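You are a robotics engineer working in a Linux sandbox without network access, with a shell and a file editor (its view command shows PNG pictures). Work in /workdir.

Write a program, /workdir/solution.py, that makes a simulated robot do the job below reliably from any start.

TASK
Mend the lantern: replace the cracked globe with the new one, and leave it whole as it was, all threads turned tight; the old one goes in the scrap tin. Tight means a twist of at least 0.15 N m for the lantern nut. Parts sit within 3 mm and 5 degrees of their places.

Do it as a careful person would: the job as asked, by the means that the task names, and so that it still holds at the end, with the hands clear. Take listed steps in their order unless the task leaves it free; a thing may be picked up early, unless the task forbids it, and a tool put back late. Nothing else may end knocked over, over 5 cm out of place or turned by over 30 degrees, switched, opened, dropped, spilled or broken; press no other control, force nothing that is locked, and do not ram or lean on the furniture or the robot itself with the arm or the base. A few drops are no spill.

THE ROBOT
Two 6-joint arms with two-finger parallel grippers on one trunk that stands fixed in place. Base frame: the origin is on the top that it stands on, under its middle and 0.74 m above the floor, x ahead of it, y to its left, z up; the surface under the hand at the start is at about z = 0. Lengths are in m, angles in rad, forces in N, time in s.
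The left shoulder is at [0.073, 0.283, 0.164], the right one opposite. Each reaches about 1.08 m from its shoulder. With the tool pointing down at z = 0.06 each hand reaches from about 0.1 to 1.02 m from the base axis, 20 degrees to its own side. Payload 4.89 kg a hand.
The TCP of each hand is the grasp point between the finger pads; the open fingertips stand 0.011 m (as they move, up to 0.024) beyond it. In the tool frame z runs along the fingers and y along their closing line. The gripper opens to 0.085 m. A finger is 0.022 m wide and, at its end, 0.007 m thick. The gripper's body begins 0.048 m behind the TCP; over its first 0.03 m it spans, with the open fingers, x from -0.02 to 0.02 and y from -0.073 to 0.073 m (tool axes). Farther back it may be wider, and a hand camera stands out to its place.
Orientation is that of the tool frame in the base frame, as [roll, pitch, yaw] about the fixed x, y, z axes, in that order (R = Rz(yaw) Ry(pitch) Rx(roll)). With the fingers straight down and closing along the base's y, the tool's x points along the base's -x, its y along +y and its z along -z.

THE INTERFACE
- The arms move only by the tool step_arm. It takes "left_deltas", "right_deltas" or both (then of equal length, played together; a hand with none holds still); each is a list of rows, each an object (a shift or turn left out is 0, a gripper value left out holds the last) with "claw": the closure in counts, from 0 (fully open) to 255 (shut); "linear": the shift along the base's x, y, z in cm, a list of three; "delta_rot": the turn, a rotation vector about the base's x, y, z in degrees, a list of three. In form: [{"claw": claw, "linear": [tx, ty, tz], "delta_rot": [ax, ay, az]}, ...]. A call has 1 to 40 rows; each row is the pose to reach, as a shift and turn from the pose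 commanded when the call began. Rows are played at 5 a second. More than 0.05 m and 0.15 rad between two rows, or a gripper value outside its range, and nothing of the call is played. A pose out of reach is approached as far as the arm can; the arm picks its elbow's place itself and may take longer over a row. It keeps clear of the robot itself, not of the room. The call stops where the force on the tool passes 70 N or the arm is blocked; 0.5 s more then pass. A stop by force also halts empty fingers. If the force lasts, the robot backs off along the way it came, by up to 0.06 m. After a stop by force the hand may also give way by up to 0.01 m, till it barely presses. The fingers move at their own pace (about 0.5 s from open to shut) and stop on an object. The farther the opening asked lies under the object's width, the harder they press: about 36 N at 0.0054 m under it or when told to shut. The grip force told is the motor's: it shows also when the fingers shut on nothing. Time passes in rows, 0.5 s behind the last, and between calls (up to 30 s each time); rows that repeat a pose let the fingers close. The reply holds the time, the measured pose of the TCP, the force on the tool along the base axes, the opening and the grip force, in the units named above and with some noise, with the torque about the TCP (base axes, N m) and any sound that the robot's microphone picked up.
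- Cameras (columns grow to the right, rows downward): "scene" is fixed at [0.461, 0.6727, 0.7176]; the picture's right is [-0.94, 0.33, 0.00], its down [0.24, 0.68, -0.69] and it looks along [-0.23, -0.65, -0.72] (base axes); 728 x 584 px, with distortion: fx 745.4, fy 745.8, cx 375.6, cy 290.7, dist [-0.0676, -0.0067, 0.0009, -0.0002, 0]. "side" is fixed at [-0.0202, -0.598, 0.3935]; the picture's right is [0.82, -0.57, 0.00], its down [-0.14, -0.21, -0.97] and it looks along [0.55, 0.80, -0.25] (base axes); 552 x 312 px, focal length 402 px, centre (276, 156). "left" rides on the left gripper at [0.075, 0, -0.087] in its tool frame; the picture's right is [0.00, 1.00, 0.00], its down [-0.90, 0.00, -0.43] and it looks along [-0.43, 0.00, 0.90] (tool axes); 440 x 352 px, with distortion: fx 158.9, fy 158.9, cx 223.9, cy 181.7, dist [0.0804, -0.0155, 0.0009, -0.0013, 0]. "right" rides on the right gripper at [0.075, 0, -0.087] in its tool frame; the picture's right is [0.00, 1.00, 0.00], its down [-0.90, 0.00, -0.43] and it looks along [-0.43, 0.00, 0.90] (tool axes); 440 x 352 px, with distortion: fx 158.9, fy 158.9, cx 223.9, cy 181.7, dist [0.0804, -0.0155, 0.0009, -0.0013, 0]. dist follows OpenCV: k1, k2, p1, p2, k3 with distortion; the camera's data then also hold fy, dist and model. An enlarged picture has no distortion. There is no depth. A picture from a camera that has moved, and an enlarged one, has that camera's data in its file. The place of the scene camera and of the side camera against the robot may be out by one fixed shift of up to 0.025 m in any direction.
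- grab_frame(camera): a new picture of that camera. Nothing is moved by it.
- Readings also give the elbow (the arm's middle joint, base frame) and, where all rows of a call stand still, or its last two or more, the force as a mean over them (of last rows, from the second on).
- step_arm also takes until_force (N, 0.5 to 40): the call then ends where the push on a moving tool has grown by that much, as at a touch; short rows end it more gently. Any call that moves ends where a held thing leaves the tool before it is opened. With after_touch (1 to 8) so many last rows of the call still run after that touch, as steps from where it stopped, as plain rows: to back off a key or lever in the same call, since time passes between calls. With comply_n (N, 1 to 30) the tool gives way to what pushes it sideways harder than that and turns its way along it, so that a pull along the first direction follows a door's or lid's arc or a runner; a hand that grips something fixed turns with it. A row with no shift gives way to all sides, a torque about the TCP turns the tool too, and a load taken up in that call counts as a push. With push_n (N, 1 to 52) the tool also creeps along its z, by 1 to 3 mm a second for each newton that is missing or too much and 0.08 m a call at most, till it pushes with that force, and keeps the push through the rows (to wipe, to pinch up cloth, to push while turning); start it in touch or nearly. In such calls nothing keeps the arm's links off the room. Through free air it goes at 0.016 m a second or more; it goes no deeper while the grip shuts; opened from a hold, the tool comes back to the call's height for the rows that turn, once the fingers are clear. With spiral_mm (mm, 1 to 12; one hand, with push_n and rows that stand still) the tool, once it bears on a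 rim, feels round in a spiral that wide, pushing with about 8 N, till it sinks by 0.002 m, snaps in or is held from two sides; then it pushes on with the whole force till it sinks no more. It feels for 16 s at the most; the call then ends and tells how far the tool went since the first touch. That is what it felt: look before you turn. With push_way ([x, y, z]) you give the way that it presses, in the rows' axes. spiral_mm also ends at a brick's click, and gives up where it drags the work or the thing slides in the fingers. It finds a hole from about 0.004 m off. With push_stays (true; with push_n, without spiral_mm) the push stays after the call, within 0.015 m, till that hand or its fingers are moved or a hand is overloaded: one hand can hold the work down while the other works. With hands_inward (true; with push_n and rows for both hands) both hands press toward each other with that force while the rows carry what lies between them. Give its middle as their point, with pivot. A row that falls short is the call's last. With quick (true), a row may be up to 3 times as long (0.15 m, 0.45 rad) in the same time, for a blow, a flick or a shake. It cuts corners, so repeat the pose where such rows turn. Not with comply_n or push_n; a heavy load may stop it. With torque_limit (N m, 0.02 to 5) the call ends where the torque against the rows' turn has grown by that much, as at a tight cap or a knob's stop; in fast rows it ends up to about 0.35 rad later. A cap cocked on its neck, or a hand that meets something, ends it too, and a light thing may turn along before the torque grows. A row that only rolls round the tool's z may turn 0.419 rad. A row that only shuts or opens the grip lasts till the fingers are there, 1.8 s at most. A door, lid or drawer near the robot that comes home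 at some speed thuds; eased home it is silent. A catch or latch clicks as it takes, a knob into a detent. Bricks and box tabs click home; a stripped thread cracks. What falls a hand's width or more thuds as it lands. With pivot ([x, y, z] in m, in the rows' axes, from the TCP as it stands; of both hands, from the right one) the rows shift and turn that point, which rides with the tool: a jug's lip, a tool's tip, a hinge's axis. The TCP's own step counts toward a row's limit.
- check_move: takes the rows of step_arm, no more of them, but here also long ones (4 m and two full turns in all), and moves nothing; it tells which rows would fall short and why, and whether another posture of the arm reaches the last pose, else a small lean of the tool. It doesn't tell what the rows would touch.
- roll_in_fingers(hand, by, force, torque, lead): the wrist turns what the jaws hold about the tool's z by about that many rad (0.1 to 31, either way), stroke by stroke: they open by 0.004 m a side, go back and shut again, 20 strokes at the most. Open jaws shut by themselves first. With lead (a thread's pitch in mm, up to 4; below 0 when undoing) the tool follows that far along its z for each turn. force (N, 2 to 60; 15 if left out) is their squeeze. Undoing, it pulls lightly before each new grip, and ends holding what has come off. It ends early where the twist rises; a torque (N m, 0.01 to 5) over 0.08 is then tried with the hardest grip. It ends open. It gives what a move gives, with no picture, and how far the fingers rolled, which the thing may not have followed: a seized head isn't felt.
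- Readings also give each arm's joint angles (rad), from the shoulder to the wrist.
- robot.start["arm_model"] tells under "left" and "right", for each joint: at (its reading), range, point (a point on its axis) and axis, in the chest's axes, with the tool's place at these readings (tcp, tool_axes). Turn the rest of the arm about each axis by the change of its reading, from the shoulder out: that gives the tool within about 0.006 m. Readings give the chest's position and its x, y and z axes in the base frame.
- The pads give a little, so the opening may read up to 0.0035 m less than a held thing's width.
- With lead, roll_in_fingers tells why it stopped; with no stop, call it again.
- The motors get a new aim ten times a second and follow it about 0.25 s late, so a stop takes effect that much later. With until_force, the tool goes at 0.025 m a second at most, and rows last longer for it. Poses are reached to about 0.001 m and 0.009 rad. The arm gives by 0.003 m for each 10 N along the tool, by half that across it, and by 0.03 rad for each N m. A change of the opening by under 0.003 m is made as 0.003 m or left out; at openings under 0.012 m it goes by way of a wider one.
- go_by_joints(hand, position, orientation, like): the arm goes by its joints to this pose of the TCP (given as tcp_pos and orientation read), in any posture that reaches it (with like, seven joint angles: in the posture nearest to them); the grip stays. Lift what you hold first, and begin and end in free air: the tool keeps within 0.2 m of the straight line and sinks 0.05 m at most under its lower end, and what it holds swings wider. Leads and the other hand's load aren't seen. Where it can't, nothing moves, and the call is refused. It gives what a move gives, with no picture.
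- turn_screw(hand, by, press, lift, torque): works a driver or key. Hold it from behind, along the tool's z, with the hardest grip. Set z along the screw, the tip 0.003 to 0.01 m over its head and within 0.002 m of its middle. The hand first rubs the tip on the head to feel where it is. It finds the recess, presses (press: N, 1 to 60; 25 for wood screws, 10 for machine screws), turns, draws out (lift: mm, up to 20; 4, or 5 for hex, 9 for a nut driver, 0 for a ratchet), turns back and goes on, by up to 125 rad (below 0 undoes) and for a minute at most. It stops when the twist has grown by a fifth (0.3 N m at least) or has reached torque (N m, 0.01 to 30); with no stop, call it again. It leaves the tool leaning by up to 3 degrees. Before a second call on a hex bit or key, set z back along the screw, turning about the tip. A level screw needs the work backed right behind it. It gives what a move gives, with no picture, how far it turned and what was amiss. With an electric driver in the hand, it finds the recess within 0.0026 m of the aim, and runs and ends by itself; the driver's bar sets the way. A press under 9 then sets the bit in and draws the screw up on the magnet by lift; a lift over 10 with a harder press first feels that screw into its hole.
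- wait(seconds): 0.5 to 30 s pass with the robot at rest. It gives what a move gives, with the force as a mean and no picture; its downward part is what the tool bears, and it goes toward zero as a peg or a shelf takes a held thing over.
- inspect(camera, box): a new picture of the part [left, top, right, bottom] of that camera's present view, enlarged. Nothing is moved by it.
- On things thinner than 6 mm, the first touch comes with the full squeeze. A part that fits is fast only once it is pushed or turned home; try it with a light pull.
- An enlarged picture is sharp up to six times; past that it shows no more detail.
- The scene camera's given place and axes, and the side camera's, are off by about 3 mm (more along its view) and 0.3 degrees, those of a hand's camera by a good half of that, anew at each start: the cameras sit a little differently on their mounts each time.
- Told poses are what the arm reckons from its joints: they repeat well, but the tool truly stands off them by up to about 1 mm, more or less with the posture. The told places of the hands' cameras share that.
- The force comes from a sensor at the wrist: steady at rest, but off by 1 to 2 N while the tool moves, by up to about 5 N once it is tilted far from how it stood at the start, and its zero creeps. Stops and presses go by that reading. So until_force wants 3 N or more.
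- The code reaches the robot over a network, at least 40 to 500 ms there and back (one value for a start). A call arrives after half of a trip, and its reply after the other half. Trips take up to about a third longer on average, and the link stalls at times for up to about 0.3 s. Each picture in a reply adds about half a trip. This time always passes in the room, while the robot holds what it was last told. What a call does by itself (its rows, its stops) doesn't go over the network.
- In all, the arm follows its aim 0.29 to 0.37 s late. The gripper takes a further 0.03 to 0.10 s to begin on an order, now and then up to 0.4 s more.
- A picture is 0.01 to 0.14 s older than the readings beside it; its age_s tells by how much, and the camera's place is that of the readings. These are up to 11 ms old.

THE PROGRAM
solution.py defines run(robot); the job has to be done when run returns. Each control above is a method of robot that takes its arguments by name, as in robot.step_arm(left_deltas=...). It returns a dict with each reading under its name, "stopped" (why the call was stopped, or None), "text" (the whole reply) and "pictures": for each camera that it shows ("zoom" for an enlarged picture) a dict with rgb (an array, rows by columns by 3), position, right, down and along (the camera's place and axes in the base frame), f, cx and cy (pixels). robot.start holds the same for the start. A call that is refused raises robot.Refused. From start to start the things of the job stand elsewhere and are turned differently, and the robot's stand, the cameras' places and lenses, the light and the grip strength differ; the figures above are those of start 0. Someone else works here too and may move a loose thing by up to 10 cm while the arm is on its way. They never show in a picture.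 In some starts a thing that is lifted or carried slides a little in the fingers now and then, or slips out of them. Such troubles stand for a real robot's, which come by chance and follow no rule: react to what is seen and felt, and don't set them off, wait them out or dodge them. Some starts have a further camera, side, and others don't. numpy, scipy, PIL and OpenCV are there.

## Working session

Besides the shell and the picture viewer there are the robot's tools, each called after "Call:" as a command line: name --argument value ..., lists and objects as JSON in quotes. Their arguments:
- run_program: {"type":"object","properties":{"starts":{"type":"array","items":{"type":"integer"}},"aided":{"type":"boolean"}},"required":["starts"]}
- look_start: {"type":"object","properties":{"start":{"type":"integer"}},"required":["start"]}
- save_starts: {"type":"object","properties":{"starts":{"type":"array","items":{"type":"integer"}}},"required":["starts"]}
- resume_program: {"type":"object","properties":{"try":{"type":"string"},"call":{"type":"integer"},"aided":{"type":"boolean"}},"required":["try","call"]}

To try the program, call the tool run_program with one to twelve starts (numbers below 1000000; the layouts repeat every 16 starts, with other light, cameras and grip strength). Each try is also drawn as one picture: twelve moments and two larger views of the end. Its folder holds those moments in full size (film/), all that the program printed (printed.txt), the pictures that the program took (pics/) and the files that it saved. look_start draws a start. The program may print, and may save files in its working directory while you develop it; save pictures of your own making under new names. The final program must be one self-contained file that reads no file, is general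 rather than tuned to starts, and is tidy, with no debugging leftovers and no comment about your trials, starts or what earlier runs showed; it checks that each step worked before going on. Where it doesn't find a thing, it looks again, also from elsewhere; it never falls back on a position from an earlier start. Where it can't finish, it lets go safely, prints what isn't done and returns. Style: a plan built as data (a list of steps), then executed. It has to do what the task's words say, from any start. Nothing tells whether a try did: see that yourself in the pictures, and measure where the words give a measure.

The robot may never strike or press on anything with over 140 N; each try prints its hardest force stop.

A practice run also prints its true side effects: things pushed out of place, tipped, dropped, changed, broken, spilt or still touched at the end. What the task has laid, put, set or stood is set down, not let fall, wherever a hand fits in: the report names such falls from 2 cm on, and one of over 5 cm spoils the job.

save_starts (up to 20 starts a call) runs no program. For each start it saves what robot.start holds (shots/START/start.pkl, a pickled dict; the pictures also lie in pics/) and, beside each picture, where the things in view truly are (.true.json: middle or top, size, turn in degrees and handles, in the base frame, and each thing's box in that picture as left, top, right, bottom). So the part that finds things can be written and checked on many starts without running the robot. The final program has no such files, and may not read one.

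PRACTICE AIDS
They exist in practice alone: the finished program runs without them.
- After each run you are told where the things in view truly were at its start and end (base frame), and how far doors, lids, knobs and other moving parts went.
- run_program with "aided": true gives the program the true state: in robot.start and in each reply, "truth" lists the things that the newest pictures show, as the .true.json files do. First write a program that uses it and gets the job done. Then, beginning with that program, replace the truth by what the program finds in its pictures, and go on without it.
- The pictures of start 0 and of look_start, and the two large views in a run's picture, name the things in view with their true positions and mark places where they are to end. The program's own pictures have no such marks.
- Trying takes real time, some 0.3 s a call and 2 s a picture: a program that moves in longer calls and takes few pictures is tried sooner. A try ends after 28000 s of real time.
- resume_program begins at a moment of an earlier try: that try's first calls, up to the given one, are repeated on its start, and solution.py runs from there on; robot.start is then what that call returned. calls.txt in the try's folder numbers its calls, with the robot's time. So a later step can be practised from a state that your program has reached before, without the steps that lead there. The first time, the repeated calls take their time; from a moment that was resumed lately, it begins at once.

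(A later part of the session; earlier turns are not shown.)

```bash
cd /workdir && head -c 29000 src/e_job.py
```

```text
# ---------------------------------------------------------------- the job

ON_BOARD, ON_LANTERN, IN_TIN, IN_HAND, LOST = "on the board", "on the lantern", "in the tin", "in the hand", "lost"
HOVER = 0.055
STROKE = 92.0
FREE_YAWS = np.arange(-120, 31, 15)
WIGGLES = (0.0007, 0.0013, 0.002)


@dataclass(frozen=True)
class Grip:
    """How a part is handled."""
    rise: float      # of the hand over the part's origin
    turn: float      # of the hand against the rods' line
    width: float
    opening: float
    squeeze: float   # the opening that is asked for to hold it
    entry: float     # how far it sinks into its seat after the first possible touch


NUT_GRIP = Grip(rise=0.0145, turn=0, width=0.028, opening=0.038, squeeze=0.022, entry=0.0065)
HOOD_GRIP = Grip(rise=0.0475, turn=90, width=0.0375, opening=0.056, squeeze=0.03, entry=0.0165)
GLOBE_GRIP = Grip(rise=-0.007, turn=0, width=0.054, opening=0.085, squeeze=0.05, entry=0.01)


@dataclass(eq=False)
class Thing:
    name: str
    shape: Shape
    place: str
    grip: Grip = None
    seat: Pose = None   # in the lantern's frame
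    pose: Pose = None


def easy_yaw(yaw):
    """Of a yaw and its opposite, the one in the middle of the wrist's range."""
    return wrap(yaw + 45, 180) - 45


class Job:
    def __init__(self, robot):
        self.hand, self.spare_hand = Hand(robot, "left"), Hand(robot, "right")
        self.lantern, self.tin = Thing("lantern", TANK, ON_BOARD), Thing("scrap tin", TIN, ON_BOARD)
        self.parts = {part.name: part for part in (
            Thing("first nut", NUT, ON_LANTERN, NUT_GRIP, upright([ROD_SPAN, 0, NUT_TIGHT])),
            Thing("second nut", NUT, ON_LANTERN, NUT_GRIP, upright([-ROD_SPAN, 0, NUT_TIGHT])),
            Thing("hood", HOOD, ON_LANTERN, HOOD_GRIP, upright([0, 0, HOOD_SEAT])),
            Thing("cracked globe", GLOBE, ON_LANTERN, GLOBE_GRIP, upright([0, 0, GLOBE_SEAT])),
            Thing("new globe", GLOBE, ON_BOARD, GLOBE_GRIP, upright([0, 0, GLOBE_SEAT])))}
        self.nuts = [part for part in self.parts.values() if part.shape is NUT]
        self.board = self.held = self.in_hand = None
        self.tried_places = []

    # ------------------------------------------------------------ where things are

    def standing(self, besides):
        """The things that stand by themselves, as far as they have been found."""
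        return [thing for thing in (self.lantern, self.tin, *self.parts.values())
                if thing.place in (ON_BOARD, IN_TIN) and thing.pose and thing is not besides]

    def mounted(self):
        return [part for part in self.parts.values() if part.place == ON_LANTERN]

    def shape_of(self, thing):
        """A thing's shape; the lantern's is that of what is uppermost on it."""
        if thing is not self.lantern:
            return thing.shape
        hooded = self.parts["hood"].place == ON_LANTERN
        edges = [] if hooded else [tank_edges(UP)]
        for part in self.mounted():
            if part.shape is NUT:
                edges.append(moved(circle(0.0142, 0.0, 40), part.seat))
            elif part.shape is HOOD or not hooded:
                edges.append(moved(part.shape.edges(UP), part.seat))
        patch = moved(HOOD.patch, self.parts["hood"].seat) if hooded else TANK.patch
        return replace(TANK, edges=lambda eye: np.vstack(edges), patch=patch)

    def note(self, thing, pose):
        thing.pose = pose
        if thing is self.lantern:
            thing.pose = upright(pose.position, easy_yaw(pose.yaw))
            for part in self.mounted():
                part.pose = thing.pose * part.seat

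    def vacant(self, thing, points):
        """Which of the points a loose thing could stand on."""
        free = self.board.behind_by(points) < 0.01
        for other in self.standing(thing):
            if other is self.lantern or other.shape is thing.shape:
                free &= np.linalg.norm((points - other.pose.position)[:, :2], axis=1) > other.shape.size
        return free

    def spot(self, thing, view, radius=NEARBY, turn=10.0, in_view=1.0):
        """Notes a thing's pose if the view shows it, or that share of it, near where it is believed to be."""
        shape = self.shape_of(thing)
        allowed = (lambda points: self.vacant(thing, points)) if self.board and thing.place == ON_BOARD else None
        for pose, likeness in sightings(view, shape, thing.pose, radius, 180 if shape is NUT else turn, allowed)[:1]:
            if likeness > in_view * shape.likeness:
                self.note(thing, pose)
                return True
        return False

    def look_at(self, thing, margin=0.02):
        middle = at_height(thing.pose.position, 0.12) if thing is self.lantern else thing.pose.position
        return self.hand.look(middle, thing.shape.size + margin)

    def overview(self, point, yaw=0.0, half=0.25):
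        """A wide view of the board round a point."""
        self.hand.travel(upright(at_height(point, SURVEY_HEIGHT), yaw))
        return self.hand.look(at_height(point, 0.06), half)

    def search(self, thing):
        """Finds a thing from high up: near where it was believed to be, or else anywhere."""
        thing = self.lantern if thing.place == ON_LANTERN else thing
        last = thing.pose.position
        for point, yaw, radius in [(last, 0, 0.13), (last, -90, 0.13)] + [(point, 0, 0.6) for point in WORK_AREA]:
            view = self.overview(point, yaw, 0.2)
            if self.spot(thing, view) or self.spot(thing, view, radius, 180):
                return
        raise Setback(f"the {thing.name} isn't in sight")

    def room(self, cylinders, positions, yaw, besides):
        """How clear of all else the cylinders (x, y, radius, bottom) stay when their frame is at each position."""
        least = np.full(len(positions), np.inf)
        for x, y, radius, bottom in cylinders:
            foot = positions + spin(yaw).apply([x, y, bottom])
            least = np.minimum(least, 0.025 + 0.4 * foot[:, 2] - radius - self.board.behind_by(foot))
            for other in self.standing(besides):
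                for other_x, other_y, other_radius, top in other.shape.bulk:
                    away = foot - other.pose.apply([other_x, other_y, top])
                    aside = np.linalg.norm(away[:, :2], axis=1) - radius - other_radius
                    least = np.minimum(least, np.maximum(aside, away[:, 2]))
        return least

    def first_reachable(self, choices):
        """Of (merit, position, yaw), the best hand pose that has room and is within reach."""
        for merit, position, yaw in sorted(choices, key=lambda choice: -choice[0])[:60]:
            if self.hand.reaches(upright(position, yaw)):
                return upright(position, yaw)
        raise Setback("the hand finds no room")

    def roomy_pose(self, part, position):
        """The hand's pose at a position, turned so that it keeps clear of all but the part."""
        yaws = FREE_YAWS
        if part.shape.period:
            yaws = np.unique(yaws + wrap(part.pose.yaw + part.grip.turn - yaws, part.shape.period).round())
            yaws = yaws[np.abs(yaws + 45) <= 90]
        rooms = [self.room(hand_bulk(part.grip.opening), position[None], yaw, part)[0] for yaw in yaws]
        return self.first_reachable([(min(room, 0.03) - 2e-5 * abs(yaw + 45), position, yaw)
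                                     for room, yaw in zip(rooms, yaws) if room > -0.004])

    def carried_bulk(self, part):
        drop = -part.grip.rise - part.shape.depth
        return [(*spin(-part.grip.turn).apply([x, y, 0])[:2], radius, drop) for x, y, radius, _ in part.shape.bulk]

    def parking_pose(self, part):
        """The hand's pose for setting a part down on a free place of the board."""
        carried = self.carried_bulk(part)
        spots = level_grid(at_height(self.board.pose.position, BOARD_TOP + part.shape.depth + part.grip.rise), 0.34, 0.02)
        for place in self.tried_places:
            spots = spots[np.linalg.norm((spots - place)[:, :2], axis=1) > 0.04]
        choices = []
        for yaw in FREE_YAWS[::2]:
            margin = np.min([self.board.inside_by(spots + spin(yaw).apply([x, y, 0])) - radius
                             for x, y, radius, _ in carried], axis=0)
            room = self.room(hand_bulk(part.grip.opening) + carried, spots, yaw, part)
            merit = (np.minimum(room, 0.035) + 0.5 * np.minimum(margin, 0.03) - 2e-5 * abs(yaw - self.hand.pose.yaw)
                     - 0.03 * np.linalg.norm(spots - self.lantern.pose.position, axis=1))
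            fit = (room > 0.008) & (margin > 0.006)
            choices += [(value, spot, yaw) for value, spot in zip(merit[fit], spots[fit])]
        return self.first_reachable(choices)

    # ------------------------------------------------------------ getting ready

    def survey(self):
        """Finds the lantern, the board, the new globe and the tin."""
        for hand in (self.spare_hand, self.hand):
            hand.rise(SURVEY_HEIGHT)
        self.spare_hand.move(upright([0.5, -0.45, SURVEY_HEIGHT]))
        self.board = None
        for thing in (self.lantern, self.parts["new globe"], self.tin):
            thing.pose = None
        for point in WORK_AREA:
            self.lantern.pose = upright(at_height(point, 0.0))
            if self.spot(self.lantern, self.overview(point), 0.25, 180):
                break
        else:
            raise Setback("the lantern isn't in sight")
        middle = self.lantern.pose.position
        views = [self.overview(middle + [0.03, aside, 0]) for aside in (0.14, -0.18)]
        self.board = Board(views, middle)
        for thing in (self.parts["new globe"], self.tin):
            thing.pose = upright(self.board.pose.position + thing.shape.depth * UP)
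            found = [sighting for view in views for sighting in
                     sightings(view, thing.shape, thing.pose, 0.36, 180, lambda points: self.vacant(thing, points))]
            pose, likeness = max(found, key=lambda sighting: sighting[1], default=(None, 0))
            if likeness > thing.shape.likeness:
                thing.pose = pose
            else:
                self.search(thing)

    def calibrate(self):
        """Finds how the camera really sits on the hand, from the nuts as seen from all round."""
        seen = []
        for yaw, height in ((0, 0.3), (90, 0.24), (45, 0.3), (-30, 0.24), (-75, 0.3), (-125, 0.24)):
            goal = upright(at_height(self.lantern.pose.position, height), yaw)
            if not self.hand.reaches(goal):
                continue
            self.hand.move(goal)
            view = self.hand.look(at_height(goal.position, NUT_TIGHT), 0.07)
            seen += [(view, number, view.project(nut.pose.position))
                     for number, nut in enumerate(self.nuts) if self.spot(nut, view)]

        def misfit(unknown):
            for view, _, _ in seen:
                view.remount(unknown[:6])
            apart = [view.on_level(pixel, NUT_TIGHT)[:2] - unknown[6:].reshape(2, 2)[number] for view, number, pixel in seen]
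            span = np.linalg.norm(unknown[6:8] - unknown[8:]) - 2 * ROD_SPAN
            return np.concatenate([unknown[:3] / 0.002, unknown[3:6] / 0.003, np.ravel(apart) / 0.00015, [span / 0.00003]])

        start = np.concatenate([np.zeros(6), *(nut.pose.position[:2] for nut in self.nuts)])
        fit = least_squares(misfit, start, x_scale=0.001, loss="soft_l1")
        if len(seen) < 8 or np.sqrt(np.mean(fit.fun[6:] ** 2)) > 3:
            self.search(self.lantern)
            raise Setback("the views of the nuts don't agree")
        self.hand.mount_error = fit.x[:6]
        self.hand.align()
        first, second = fit.x[6:].reshape(2, 2)
        self.note(self.lantern, upright(at_height((first + second) / 2, 0.0), heading(first - second)))

    # ------------------------------------------------------------ picking up

    def working_yaw(self, part):
        """The hand's yaw at which the fingers have room round a part on the lantern."""
        return easy_yaw(self.lantern.pose.yaw + part.grip.turn)

    def grasp_pose(self, part):
        if part.place == ON_LANTERN:
            return self.round_part(part, self.working_yaw(part))
        return self.roomy_pose(part, part.pose.position + part.grip.rise * UP)

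    def reach_for(self, part):
        """Brings the open fingers round a part."""
        for _ in range(3):
            grasp = self.grasp_pose(part)
            self.hand.travel(grasp.raised(HOVER))
            self.hand.grip(part.grip.opening)
            if self.spot(part, self.look_at(part)):
                break
            self.search(part)
        else:
            raise Setback(f"the {part.name} isn't where it seemed to be")
        yaw = grasp.yaw
        if part.shape.period:
            yaw += wrap(part.pose.yaw + part.grip.turn - yaw, part.shape.period)
        self.hand.move(self.round_part(part, yaw).raised(HOVER - 0.01))
        if self.hand.feel(self.round_part(part, yaw)):
            raise Setback(f"the fingers met something on their way to the {part.name}")
        self.centre_on(part, yaw)

    @staticmethod
    def round_part(part, yaw):
        return upright(part.pose.position + part.grip.rise * UP, yaw)

    def measure(self, part):
        """Measures the part between the fingers; of a nut on its rod also the height."""
        view = self.look_at(part, 0.008)
        if not self.spot(part, view, 0.006, in_view=0.75):
            raise Setback(f"the {part.name} isn't between the fingers")
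        if part.shape is NUT and part.place == ON_LANTERN:
            part.pose, _ = refine(view, NUT, part.pose, ANY_HEIGHT)
            part.seat = part.seat.at(part.pose.position[2])

    def centre_on(self, part, yaw):
        self.measure(part)
        self.hand.move(self.round_part(part, yaw))

    def close_on(self, part):
        self.hand.grip(part.grip.squeeze)
        if not self.hand.holds(part.grip.width):
            raise Setback(f"the fingers didn't take the {part.name}")
        part.pose, _ = refine(self.look_at(part, 0.008), part.shape, part.pose)
        self.held, self.in_hand = part, self.hand.pose.inverse() * part.pose

    def lift(self, part, turn=0.0):
        """Draws the held part out of its seat, turning it that much, and takes it up."""
        out = self.hand.aim.raised(part.grip.entry + 0.008)
        if self.hand.feel(Pose(out.position, spin(turn) * out.rotation), pace=0.002):
            self.held = None
            raise Setback(f"the {part.name} is stuck")
        part.place = IN_HAND
        self.hand.rise()

    def pick_up(self, part):
        if self.held is not part:
            self.reach_for(part)
            self.close_on(part)
            self.lift(part)

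    def check_grip(self):
        """Measures how the held part lies in the fingers. It can slide along the pads and swing between them."""
        part = self.held
        view = self.hand.look(self.hand.pose.apply(self.in_hand.position), part.shape.size + 0.015)
        hand, expected = self.hand.pose, self.hand.pose * self.in_hand
        slides = level_grid(np.zeros(3), 0.016, part.shape.grain)[:, [0, 2, 1]]
        swings = [Rotation.from_rotvec(hand.rotation.apply([0, pitch, 0]), degrees=True) for pitch in range(-24, 25, 3)]
        rotations = [swing * expected.rotation * about for swing in swings
                     for about in spread(part.shape, 15 if part.shape is NUT else 4)]
        found = matches(view, part.shape, expected.position + hand.rotation.apply(slides), rotations,
                        IN_FINGERS, axes=hand.rotation)
        if not self.hand.holds(part.grip.width) or not found or found[0][1] < 0.8 * part.shape.likeness:
            raise Setback(f"the {part.name} doesn't lie in the fingers as it should")
        slid, steady = found[0][0], refine(view, part.shape, expected)[0]
        unmoved = (np.linalg.norm(steady.position - expected.position) < 0.001
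                   and np.linalg.norm(slid.position - steady.position) < 0.0025 and (steady.inverse() * slid).tilt < 2.5)
        self.in_hand = hand.inverse() * (steady if unmoved else slid)

    # ------------------------------------------------------------ setting down

    def delivery_pose(self, target, yaw):
        """The hand's pose, near a yaw, that brings the held part upright to a target."""
        axis = self.in_hand.rotation.apply(UP)
        righting = Rotation.align_vectors([UP], [axis])[0]
        if self.held.shape is HOOD:
            yaw += wrap(target.yaw - yaw - Pose(axis, righting * self.in_hand.rotation).yaw, 180)
        rotation = spin(yaw) * righting
        return Pose(target.position - rotation.apply(self.in_hand.position), rotation)

    def set_down(self, target, yaw, entry=0.0):
        """Lowers the held part until it bears on its target, and lets go; entry is the depth of a close seat."""
        part, gap = self.held, entry + 0.005
        self.check_grip()
        self.hand.travel(self.delivery_pose(target, yaw).at(self.hand.aim.position[2]))
        if self.hand.feel(self.delivery_pose(target, yaw).raised(gap)):
            raise Setback(f"the {part.name} met something on its way down")
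        self.check_grip()
        goal = self.delivery_pose(target, yaw)
        self.hand.move(goal.raised(gap))
        touched = self.hand.feel(goal.raised(-0.008), pace=0.0015)
        for radius in WIGGLES if entry else ():
            if self.hand.pose.position[2] - goal.position[2] > 0.003:
                self.hand.wiggle(radius)
        self.check_grip()
        rest = self.hand.pose * self.in_hand
        if not touched or rest.position[2] - target.position[2] > (0.003 if entry else 0.008):
            raise Setback(f"the {part.name} didn't come to rest at the right height")
        part.pose = upright(at_height(rest.position, target.position[2]), rest.yaw)
        self.hand.grip(part.grip.opening)
        self.held = None
        self.hand.feel(self.hand.aim.raised(HOVER))

    def stands_at(self, part, position, within):
        """Looks whether a part stands upright at a position."""
        view = self.look_at(part)
        if not self.spot(part, view):
            return False
        pose, _ = refine(view, part.shape, part.pose, ANY_HEIGHT)
        return flat_distance(part.pose.position, position) < within and abs(pose.position[2] - position[2]) < 0.004

    def free_place(self, part):
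        """Takes the held part over a free place of the board; returns the hand's pose for setting it down."""
        for _ in range(3):
            goal = self.parking_pose(part)
            self.hand.travel(goal.at(CARRY_HEIGHT))
            view = self.hand.look(goal.position, 0.2)
            for thing in self.standing(self.lantern):
                if flat_distance(thing.pose.position, goal.position) < 0.2 and not self.spot(thing, view):
                    self.spot(thing, view, 0.11, 180)
            bulk = hand_bulk(part.grip.opening) + self.carried_bulk(part)
            if self.room(bulk, goal.position[None], goal.yaw, part)[0] > 0.004:
                return goal
        raise Setback("the board has no free place")

    def put_aside(self, part):
        """Sets a part down on a free place of the board."""
        if part.place != ON_BOARD:
            self.pick_up(part)
            goal = self.free_place(part)
            self.tried_places.append(goal.position)
            self.set_down(upright(goal.position - part.grip.rise * UP, goal.yaw - part.grip.turn), goal.yaw)
            part.place = ON_BOARD
            if self.stands_at(part, part.pose.position, 0.01):
                return
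        self.search(part)

    def discard(self, part):
        """Stands a part in the scrap tin."""
        if part.place != IN_TIN:
            self.pick_up(part)
            self.search(self.tin)
            middle = at_height(self.tin.pose.position, TIN_FLOOR + part.shape.depth)
            self.set_down(upright(middle), self.roomy_pose(part, middle + part.grip.rise * UP).yaw)
            part.place = IN_TIN
        self.search(self.tin)
        self.search(part)
        if np.abs(self.tin.pose.inverse().apply(part.pose.position)[:2]).max() > TIN.size - part.shape.size:
            part.place, part.pose = ON_BOARD, part.pose.at(BOARD_TOP + part.shape.depth)
            raise Setback(f"the {part.name} stands outside the tin")

    def measure_lantern(self, part):
        """Measures the lantern with the camera straight over it, the hand being turned as a part needs it."""
        for _ in range(3):
            over = upright(at_height(self.lantern.pose.position, LOOKOUT_HEIGHT), self.working_yaw(part))
            self.hand.travel(over * upright(at_height(-self.hand.camera.position, 0.0)))
            if self.spot(self.lantern, self.look_at(self.lantern)):
                return
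            self.search(self.lantern)
        raise Setback("the lantern isn't where it seemed to be")

    def fit(self, part):
        """Sets a part into its seat on the lantern."""
        if part.place != ON_LANTERN:
            self.pick_up(part)
            self.measure_lantern(part)
            if part.shape is NUT:
                part.seat = part.seat.at(NUT_LOOSE)
            target = self.lantern.pose * part.seat
            if part.shape is NUT:
                self.hand.move(upright(at_height(target.position, 0.228), self.working_yaw(part)))
                rod = Thing("rod", ROD, ON_LANTERN, pose=target.at(ROD_TIP))
                if not self.spot(rod, self.look_at(rod), 0.0025):
                    raise Setback("the rod's tip isn't in sight")
                target = rod.pose.at(NUT_LOOSE)
            self.set_down(target, self.working_yaw(part), part.grip.entry)
            part.place = ON_LANTERN
        self.measure_lantern(part)
        if not self.stands_at(part, self.lantern.pose.apply(part.seat.position), 0.003):
            raise Setback(f"the {part.name} doesn't sit right")

    # ------------------------------------------------------------ threads

    def take_stance(self, nut, turn):
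        """With the fingers round a nut, turns the hand to that turn against the rods' line."""
        yaw = self.lantern.pose.yaw + turn
        self.hand.move(upright(self.hand.aim.position, yaw))
        self.centre_on(nut, yaw)

    def wind(self, nut, way, **options):
        """Four strokes on a nut, 1 to undo it and -1 to do it up; tells whether it went hard.

        The hand keeps its place where it can, as each new centring would walk the light lantern along.
        """
        wanted = self.round_part(nut, self.hand.aim.yaw)
        if flat_distance(wanted.position, self.hand.aim.position) > 0.0016:
            self.hand.move(wanted)
        elif abs(wanted.position[2] - self.hand.aim.position[2]) > 0.0012:
            self.hand.move(self.hand.aim.at(wanted.position[2]))
        turns = [{"delta_rot": [0, 0, angle]} for angle in np.linspace(0, way * STROKE, 5)]
        stroke = [{"claw": claw(0.024)}, *turns[1:], {**turns[-1], "claw": claw(nut.grip.opening)}, *turns[-2::-1]]
        went_hard = self.hand.play(4 * stroke, **options)
        if went_hard:
            self.hand.grip(nut.grip.opening)
        self.measure(nut)
        return went_hard

    def unscrew(self, nut):
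        """Unscrews a nut and lifts it off its rod."""
        if nut.place != ON_LANTERN:
            return
        self.measure_lantern(nut)
        self.reach_for(nut)
        self.take_stance(nut, -STROKE / 2)
        for _ in range(10):
            nearly_off = nut.pose.position[2] > NUT_LOOSE - 0.0007
            self.wind(nut, 1)
            if nearly_off:
                break
        self.take_stance(nut, -STROKE / 2)
        self.hand.grip(nut.grip.squeeze)
        self.hand.move(upright(self.hand.aim.position, self.hand.aim.yaw + 0.6 * STROKE))
        self.close_on(nut)
        self.lift(nut, 0.3 * STROKE)

    def screw_down(self, nut):
        """Runs a nut down its thread until it meets the hood."""
        self.measure_lantern(nut)
        self.reach_for(nut)
        self.take_stance(nut, STROKE / 2)
        for _ in range(12):
            if self.wind(nut, -1, torque_limit=0.12):
                break
        if nut.pose.position[2] > NUT_TIGHT + 0.0012:
            raise Setback(f"the {nut.name} isn't down on the hood")

    def twist(self, wanted):
        """Shuts the fingers and turns on in small steps until the wrist feels a twist; returns the last one felt."""
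        idle = self.hand.read("moment")[2]
        self.hand.grip(0.0)
        for _ in range(40):
            self.hand.play([{"delta_rot": [0, 0, -1.5]}] * 3)
            felt = self.hand.read("moment")[2] - idle
            if felt >= wanted:
                break
        return felt

    def tighten(self, nut):
        """Turns a nut on until the wrist feels clearly more than the twist that counts as tight."""
        self.measure_lantern(nut)
        self.reach_for(nut)
        for wanted in TWISTS:
            self.take_stance(nut, 30)
            twist = self.twist(wanted)
            self.hand.grip(nut.grip.opening)
            self.measure(nut)
            if twist >= wanted and nut.pose.position[2] < NUT_TIGHT + 0.0012:
                print(f"The {nut.name} took a twist of {twist:.2f} N m.")
                return
        raise Setback(f"the {nut.name} isn't tight on the hood")

    # ------------------------------------------------------------ ending, and going on after a setback

    def withdraw(self):
        self.hand.rise(SURVEY_HEIGHT)

    def find_again(self, part):
        """Finds a part that has left the fingers: in its seat, or on the board."""
        last, seat = part.pose, self.lantern.pose * part.seat
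        if flat_distance(last.position, seat.position) < 0.03:
            part.pose = seat
            self.hand.travel(self.round_part(part, self.working_yaw(part)).raised(HOVER))
            if self.stands_at(part, seat.position, 0.008):
                part.place = ON_LANTERN
                return
        on_board = replace(part, place=ON_BOARD, pose=last.at(BOARD_TOP + part.shape.depth))
        self.search(on_board)
        part.place, part.pose = ON_BOARD, on_board.pose

    def recover(self):
        """Brings the hand clear, with the held part if it still has it."""
        self.hand.play([{}])
        part = self.held
        if part and not self.hand.holds(part.grip.width):
            self.held = None
            part.place, part.pose = LOST, upright(self.hand.pose.position, (self.hand.pose * self.in_hand).yaw)
        if not self.held:
            self.hand.grip(min(FULL_OPENING, self.hand.read("grip_width") + 0.012))
        self.hand.rise()

    def carry_out(self, step):
        """Does a step of the plan, several times if need be; tells whether it is done."""
        for attempt in range(TRIES):
            try:
                if attempt:
                    self.recover()
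                for part in self.parts.values():
                    if part.place == LOST:
                        self.find_again(part)
                step.action(self, *(self.parts[name] for name in step.parts))
                return True
            except (Setback, self.hand.robot.Refused) as setback:
                print(f"Trying to {step.what}: {setback}.")
        return False

    def let_go(self):
        """Sets down what the hand still holds, and takes the hand away."""
        self.recover()
        if self.held:
            self.put_aside(self.held)
        self.withdraw()
```

```bash
cd /workdir && ls runs && grep -l "left the tool" runs/*/log.txt | while read f; do echo == $f; grep -n -B6 "left the tool" $f | grep -v TRUE | cut -c1-220 | tail -8; grep -n "STEP\|left the tool" $f | grep -B1 "left the tool" | cut -c1-100; done; cat t_rec.py t_lib.py t_log.py mk_resume.py src/x_resume.py
```

```text
002_start0
003_start0
004_start0
005_start0
006_start0
007_start0
008_start0
009_start0
009_start1
009_start2
009_start3
009_start4
009_start5
009_start7
009_start8
010_start0
010_start3
011_start0
011_start3
012_start3
013_start16
013_start17
013_start18
013_start20
013_start21
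013_start22
013_start23
013_start26
013_start27
013_start28
013_start29
013_start31
014_start32
014_start33
014_start34
014_start35
014_start36
014_start37
014_start38
014_start39
014_start40
014_start41
014_start46
014_start47
015_start4
016_start0
016_start1
016_start10
016_start2
016_start3
016_start5
016_start6
016_start7
016_start8
016_start9
017_start8
== runs/013_start22/log.txt
588-[ 311  701.5]    arm 2  [0.2923, 0.2962, 0.0423] yaw -51.0 F [0.0, 0.5, 0.7] Mz 0.02 w 0.0268 g 19.4  
590-[ 312  701.5]    picture 103 [185, 182, 260, 242]
591-[ 312  701.5]   close_on second nut -> None ([ 0.0002  0.0003 -0.0144] y-37.3 t0.0)
592-[ 313  704.2]    arm 9 {'until_force': 4.0} [0.2918, 0.2961, 0.0567] yaw -51.0 F [-0.2, 0.1, -0.5] Mz 0.0 w 0.0268 g 19.6  
594:[ 314  706.1]    arm 15  [0.2918, 0.2957, 0.1474] yaw -51.5 F [-0.3, 0.4, 0.0] Mz 0.01 w 0.0216 g 0.2 stopped in row 7 (left hand): the held thing left the tool; the commanded pose is now the  
596:[ 314  706.1] PRINT Trying to set the second nut on its rod: stopped in row 7 (left hand): the held thing left the tool.
573:[ 300  685.8] STEP set the second nut on its rod cpu 35
594:[ 314  706.1]    arm 15  [0.2918, 0.2957, 0.1474] yaw -51.5 F [-0.3, 0.4, 0.0] Mz 0.01 w 0.0216 
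596:[ 314  706.1] PRINT Trying to set the second nut on its rod: stopped in row 7 (left hand): the h
== runs/013_start26/log.txt
126-[  65  205.6]    arm 2  [0.285, 0.0493, 0.1836] yaw -116.0 F [0.3, 0.1, 0.1] Mz -0.01 w 0.0269 g 19.5  
128-[  66  205.6]    picture 24 [186, 182, 261, 242]
129-[  66  205.6]   close_on first nut -> None ([-0.0007  0.0001 -0.0146] y-68.2 t0.2)
130-[  67  208.5]    arm 9 {'until_force': 4.0} [0.2853, 0.0499, 0.1984] yaw -116.0 F [0.8, 0.6, -0.5] Mz -0.01 w 0.0269 g 19.4  
132:[  68  209.9]    arm 5  [0.2852, 0.0496, 0.2437] yaw -116.0 F [0.0, 0.4, -0.3] Mz 0.0 w 0.0217 g 0.1 stopped in row 4 (left hand): the held thing left the tool; the commanded pose is now the  
134:[  68  209.9] PRINT Trying to unscrew the first nut: stopped in row 4 (left hand): the held thing left the tool.
52:[  27   67.4] STEP unscrew the first nut cpu 33
132:[  68  209.9]    arm 5  [0.2852, 0.0496, 0.2437] yaw -116.0 F [0.0, 0.4, -0.3] Mz 0.0 w 0.0217 g
134:[  68  209.9] PRINT Trying to unscrew the first nut: stopped in row 4 (left hand): the held thin
== runs/014_start34/log.txt
624-[ 319  830.9]    arm 2  [0.2837, 0.2399, 0.0429] yaw -37.8 F [0.8, 0.4, -0.1] Mz -0.01 w 0.0276 g 20.2  
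626-[ 320  830.9]    picture 108 [186, 181, 261, 241]
627-[ 320  830.9]   close_on second nut -> None ([ 0.0004  0.0005 -0.0149] y-88.9 t0.2)
628-[ 321  834.2]    arm 9 {'until_force': 4.0} [0.2836, 0.2398, 0.0573] yaw -37.8 F [0.1, 0.2, -1.5] Mz -0.02 w 0.0276 g 19.9  
630:[ 322  837.3]    arm 15  [0.2834, 0.24, 0.2181] yaw -37.8 F [-0.2, 0.3, -0.6] Mz -0.03 w 0.022 g 0.1 stopped in row 12 (left hand): the held thing left the tool; the commanded pose is now the ['heard: thud']
632:[ 322  837.3] PRINT Trying to set the second nut on its rod: stopped in row 12 (left hand): the held thing left the tool.
609:[ 308  810.3] STEP set the second nut on its rod cpu 35
630:[ 322  837.3]    arm 15  [0.2834, 0.24, 0.2181] yaw -37.8 F [-0.2, 0.3, -0.6] Mz -0.03 w 0.022 g
632:[ 322  837.3] PRINT Trying to set the second nut on its rod: stopped in row 12 (left hand): the 
== runs/016_start0/log.txt
--
450-    ~~~~~~~~~^^^^^^^^^^^^^^^^^^^^^^^^^^^^^^^^^^^^^^^^^^^^^^^^^^^^^
451-  File "solution.py", line 495, in move
452-    return self.play([{"linear": list(share * shift), "delta_rot": list(share * turn)} for share in shares], **options)
453-           ~~~~~~~~~^^^^^^^^^^^^^^^^^^^^^^^^^^^^^^^^^^^^^^^^^^^^^^^^^^^^^^^^^^^^^^^^^^^^^^^^^^^^^^^^^^^^^^^^^^^^^^^^^^^
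454-  File "solution.py", line 488, in play
455-    raise Setback(stopped.split(";")[0])
456:<run_path>.Setback: stopped in row 4 (left hand): the held thing left the tool
424:[ 232  493.1] STEP take cpu 17
443:[ 245  510.2]    arm 4  [0.3515, 0.2277, 0.1452] yaw -120.0 F [1.0, 0.4, -0.2] Mz 0.0 w 0.05 g 0
456:<run_path>.Setback: stopped in row 4 (left hand): the held thing left the tool
import glob,re
def recs(pat='016'):
    out=[]
    for f in sorted(glob.glob(f'/workdir/runs/{pat}*/log.txt')):
        for l in open(f):
            if ' REC {' in l:
                d=eval(l.split('REC ')[1]); d['run']=f.split('/')[-2]
                if not d['seated']: out.append(d)
    return out
if __name__=='__main__':
    from zp import *; from mont import mont
    R=recs()
    for i,d in enumerate(R): print(i,d['run'],d['part'],d['centre'],d['tilt'],d['z'],d['pics'])
    def sheet(sel,name):
        ims=[]
        for i,d in sel:
            for n in (d['pics']*3)[1:3]:
                im=cv2.imread(zfile(d['run'],n)); cv2.putText(im,f"{i} t{d['tilt']}",(4,24),0,0.9,(0,255,255),2); ims.append(im)
        mont(ims,name,6,250,200)
    sheet([(i,d) for i,d in enumerate(R) if 'nut' in d['part']],'pics/m.png')
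    sheet([(i,d) for i,d in enumerate(R) if 'nut' not in d['part']],'pics/m2.png')
import sys,time,pickle
for f in ('a_head','b_vision','c_shapes'): exec(open(f'/workdir/src/{f}.py').read())
from truth import truth
from mont import mont
np.set_printoptions(precision=4,suppress=True,linewidth=200)
L=lambda t,r='007_start0':pickle.load(open(f'/workdir/runs/{r}/pk_{t}.pkl','rb'))
def draw(v,shape,pose,k=2,crop=None):
    im=cv2.resize(v.picture['rgb'][:,:,::-1],None,fx=k,fy=k,interpolation=cv2.INTER_CUBIC)
    E=shape.edges(pose.inverse().apply(v.position)) if hasattr(shape,'edges') else shape
    px=(v.project(pose.apply(E[:,:3]))+0.5)*k-0.5
    for p in px: cv2.circle(im,(int(round(p[0]*16)),int(round(p[1]*16))),16,(255,255,0),-1,cv2.LINE_AA,4)
    if crop:
        lo=np.maximum(px.min(0)-crop,0).astype(int); hi=(px.max(0)+crop).astype(int); im=im[lo[1]:hi[1],lo[0]:hi[0]]
    return im
from t_lib import *
exec(open('/workdir/src/d_hand.py').read())
from zp import zpic
import re,glob
def nums(s): return np.array([float(x) for x in s.replace(',',' ').split()])
def state(run):
    f=sorted(glob.glob(f'/workdir/runs/{run}/state_0[2-9].pkl'))[0]; return pickle.load(open(f,'rb'))
def events(run):
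    """yields (line, picture number, latest truths by name)"""
    cur=0; T={}
    for l in open(f'/workdir/runs/{run}/log.txt'):
        m=re.search(r'picture (\d+) ',l)
        if m: cur=int(m[1])
        m=re.search(r'TRUE (.*?) \[(.*?)\] yaw (\S+) tilt (\S+) \[(.*?)\]',l)
        if m: T[m[1]]=(nums(m[2]),float(m[3]),float(m[4]),nums(m[5]))
        yield l,cur,T
def view_of(run,n,S):
    p=zpic(run,n); return View(p,S['mount']), camera_pose(p)*Pose(*S['camera']).inverse()
"""usage: mk_resume.py RUN STATE_NO [test.py] -> builds solution.py that goes on from that plan step"""
import sys,base64,pickle,os
run,no=sys.argv[1],int(sys.argv[2])
raw=open(f'runs/{run}/state_{no:02d}.pkl','rb').read()
print('calls',pickle.loads(raw)['calls'])
code=f'''
import base64
_S = pickle.loads(base64.b64decode({base64.b64encode(raw)!r}))
def _load(robot):
    r = _Robot(robot)
    start = dict(robot.wait(seconds=0.5)); start["pictures"] = {{c: robot.grab_frame(camera=c)["pictures"][c] for c in ("left", "right")}}
    r.start = start
    job = Job(r); job.hand.mount_error = _S["mount"]
    if "camera" in _S: job.hand.camera = Pose(*_S["camera"]); job.hand.reading_error = _S["reading_error"]
    job.hand.pose = job.hand.aim = job.hand.measured_pose()
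    job.board = Board.__new__(Board); job.board.pose = upright(*_S["board"][:2]); job.board.half = _S["board"][2]
    for t in (job.lantern, job.tin, *job.parts.values()):
        place, pose, seat = _S["things"][t.name]; t.place = place; t.pose = pose and Pose(*pose)
        if seat is not None: t.seat = upright(seat)
    if _S["held"]: job.held = job.parts[_S["held"][0]]; job.in_hand = Pose(*_S["held"][1:])
    return job
def _go(job):
    for step in PLAN[{no}:]:
        if not job.carry_out(step): print("FAILED", step.what); return
    print("DONE")
'''
if len(sys.argv)>3: code+=open(sys.argv[3]).read()
code+='''
def run(robot):
    try: _go(_load(robot))
    except Exception: _say(traceback.format_exc()); raise
'''
open('src/x_resume.py','w').write(code); os.system('./build.sh src/x_resume.py')

import base64
_S = pickle.loads(base64.b64decode(b'gASVewcAAAAAAAB9lCiMBWNhbGxzlEtLjAVtb3VudJSMFm51bXB5Ll9jb3JlLm11bHRpYXJyYXmUjAxfcmVjb25zdHJ1Y3SUk5SMBW51bXB5lIwHbmRhcnJheZSTlEsAhZRDAWKUh5RSlChLAUsGhZRoBowFZHR5cGWUk5SMAmY4lImIh5RSlChLA4wBPJROTk5K/////0r/////SwB0lGKJQzCDMP5Cg81iPzkTqr7JwBq/mLDZGnIyKT+L3U1b+yBCP/Jzp3fR3yu/lgL61+SYNL+UdJRijAZjYW1lcmGUaAVoCEsAhZRoCoeUUpQoSwFLA4WUaBKJQxg4Ln91bjazvxpgLFPJ4iU/0K2RWIZktj+UdJRijCFzY2lweS5zcGF0aWFsLnRyYW5zZm9ybS5fcm90YXRpb26UjAhSb3RhdGlvbpSTlCmBlGgFaAhLAIWUaAqHlFKUKEsBSwFLBIaUaBKJQyBCSDn7XxLmP1NI2EtBEeY/Sd3UJ4vpwz9mW7sZuAjEP5R0lGKIhpRihpSMDXJlYWRpbmdfZXJyb3KUaAVoCEsAhZRoCoeUUpQoSwFLA4WUaBKJQxiLRIWu8cQ1v8fNwmh8dUK/nV+t4lx1Aj+UdJRijAVib2FyZJRoBWgISwCFlGgKh5RSlChLAUsDhZRoEolDGAAAACAyPdc/AAAAAAD3JT/6fmq8dJOIP5R0lGJHP92Nu3////9oBWgISwCFlGgKh5RSlChLAUsChZRoEolDEAAAAOBZlsA/AAAAgE3H0z+UdJRih5SMBnRoaW5nc5R9lCiMB2xhbnRlcm6UjAxvbiB0aGUgYm9hcmSUaAVoCEsAhZRoCoeUUpQoSwFLA4WUaBKJQxika0SWXK7YP7JQjJA/aao/hmhxf86EBr2UdJRiaCApgZRoBWgISwCFlGgKh5RSlChLAUsBSwSGlGgSiUMgAAAAAAAAAAAAAAAAAAAAALJxVS/BL+q/w2iXAVlk4j+UdJRiiIaUYoaUToeUjAlzY3JhcCB0aW6UaEJoBWgISwCFlGgKh5RSlChLAUsDhZRoEolDGK566/JFk9g/JVRUP6O2yr8Obuf7qfGiP5R0lGJoICmBlGgFaAhLAIWUaAqHlFKUKEsBSwFLBIaUaBKJQyCIqZ1Vi6ORvGwJ+hoH93C8w1OwZYQRaT98Q0ou9v/vP5R0lGKIhpRihpROh5SMCWZpcnN0IG51dJSMDm9uIHRoZSBsYW50ZXJulGgFaAhLAIWUaAqHlFKUKEsBSwOFlGgSiUMYcnDmOIGj1z/4XTM3k1h6PzHk0K2Cp8U/lHSUYmggKYGUaAVoCEsAhZRoCoeUUpQoSwFLAUsEhpRoEolDIAAAAAAAAAAAAAAAAAAAAACycVUvwS/qv8NolwFZZOI/lHSUYoiGlGKGlGgFaAhLAIWUaAqHlFKUKEsBSwOFlGgSiUMY+n5qvHSTqD8AAAAAAAAAAJnl0K2Cp8U/lHSUYoeUjApzZWNvbmQgbnV0lGhlaAVoCEsAhZRoCoeUUpQoSwFLA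4WUaBKJQxjWZqLzN7nZP9IaGV22w7g/D72fGi/dxD+UdJRiaCApgZRoBWgISwCFlGgKh5RSlChLAUsBSwSGlGgSiUMgAAAAAAAAAAAAAAAAAAAAALJxVS/BL+q/w2iXAVlk4j+UdJRiiIaUYoaUaAVoCEsAhZRoCoeUUpQoSwFLA4WUaBKJQxj6fmq8dJOovwAAAAAAAAAAd76fGi/dxD+UdJRih5SMBGhvb2SUaGVoBWgISwCFlGgKh5RSlChLAUsDhZRoEolDGKRrRJZcrtg/slCMkD9pqj8C3XGKjuTCP5R0lGJoICmBlGgFaAhLAIWUaAqHlFKUKEsBSwFLBIaUaBKJQyAAAAAAAAAAAAAAAAAAAAAAsnFVL8Ev6r/DaJcBWWTiP5R0lGKIhpRihpRoBWgISwCFlGgKh5RSlChLAUsDhZRoEolDGAAAAAAAAAAAAAAAAAAAAABq3nGKjuTCP5R0lGKHlIwNY3JhY2tlZCBnbG9iZZRoZWgFaAhLAIWUaAqHlFKUKEsBSwOFlGgSiUMYpGtEllyu2D+yUIyQP2mqPysXBFYOLcI/lHSUYmggKYGUaAVoCEsAhZRoCoeUUpQoSwFLAUsEhpRoEolDIAAAAAAAAAAAAAAAAAAAAACycVUvwS/qv8NolwFZZOI/lHSUYoiGlGKGlGgFaAhLAIWUaAqHlFKUKEsBSwOFlGgSiUMYAAAAAAAAAAAAAAAAAAAAAJMYBFYOLcI/lHSUYoeUjAluZXcgZ2xvYmWUaEJoBWgISwCFlGgKh5RSlChLAUsDhZRoEolDGDFCzEjgMN0/TZiKEIaoyT/2JjEIrBy6P5R0lGJoICmBlGgFaAhLAIWUaAqHlFKUKEsBSwFLBIaUaBKJQyD0w4QHM04TvE/ZciS7MVq8WubHyR8xw7sAAAAAAADwP5R0lGKIhpRihpRoBWgISwCFlGgKh5RSlChLAUsDhZRoEolDGAAAAAAAAAAAAAAAAAAAAACTGARWDi3CP5R0lGKHlHWMBGhlbGSUTnUu'))
def _load(robot):
    r = _Robot(robot)
    start = dict(robot.wait(seconds=0.5)); start["pictures"] = {c: robot.grab_frame(camera=c)["pictures"][c] for c in ("left", "right")}
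    r.start = start
    job = Job(r); job.hand.mount_error = _S["mount"]
    if "camera" in _S: job.hand.camera = Pose(*_S["camera"]); job.hand.reading_error = _S["reading_error"]
    job.hand.pose = job.hand.aim = job.hand.measured_pose()
    job.board = Board.__new__(Board); job.board.pose = upright(*_S["board"][:2]); job.board.half = _S["board"][2]
    for t in (job.lantern, job.tin, *job.parts.values()):
        place, pose, seat = _S["things"][t.name]; t.place = place; t.pose = pose and Pose(*pose)
        if seat is not None: t.seat = upright(seat)
    if _S["held"]: job.held = job.parts[_S["held"][0]]; job.in_hand = Pose(*_S["held"][1:])
    return job
def _go(job):
    for step in PLAN[99:]:
        if not job.carry_out(step): print("FAILED", step.what); return
    print("DONE")
def _go(job):
    nut = job.parts["first nut"]; hand = job.hand
    nut.place = ON_LANTERN; job.held = None; nut.seat = nut.seat.at(NUT_LOOSE)
    job.note(job.lantern, upright([0.385, 0.051, 0], -110))
    job.measure_lantern(nut); job.reach_for(nut); job.take_stance(nut, 0)
    z = hand.aim.position[2]
    def turn(by, n):
        for _ in range(n): hand.move(upright(hand.aim.position, hand.aim.yaw + by))
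    def pull():
        _say("PULL"); s = hand.feel(hand.aim.raised(0.004), pace=0.001); hand.move(hand.aim.at(z)); _say("PULLED", s)
    hand.grip(0.022); pull()
    _say("CCW"); turn(5, 4); pull()
    _say("CW"); turn(-15, 5); pull()
    _say("CCW"); turn(15, 7); pull()
    hand.grip(0.038)
    out = hand.robot.roll_in_fingers(hand="left", by=-3.0, lead=-1); _say(out["text"])

def run(robot):
    try: _go(_load(robot))
    except Exception: _say(traceback.format_exc()); raise
```

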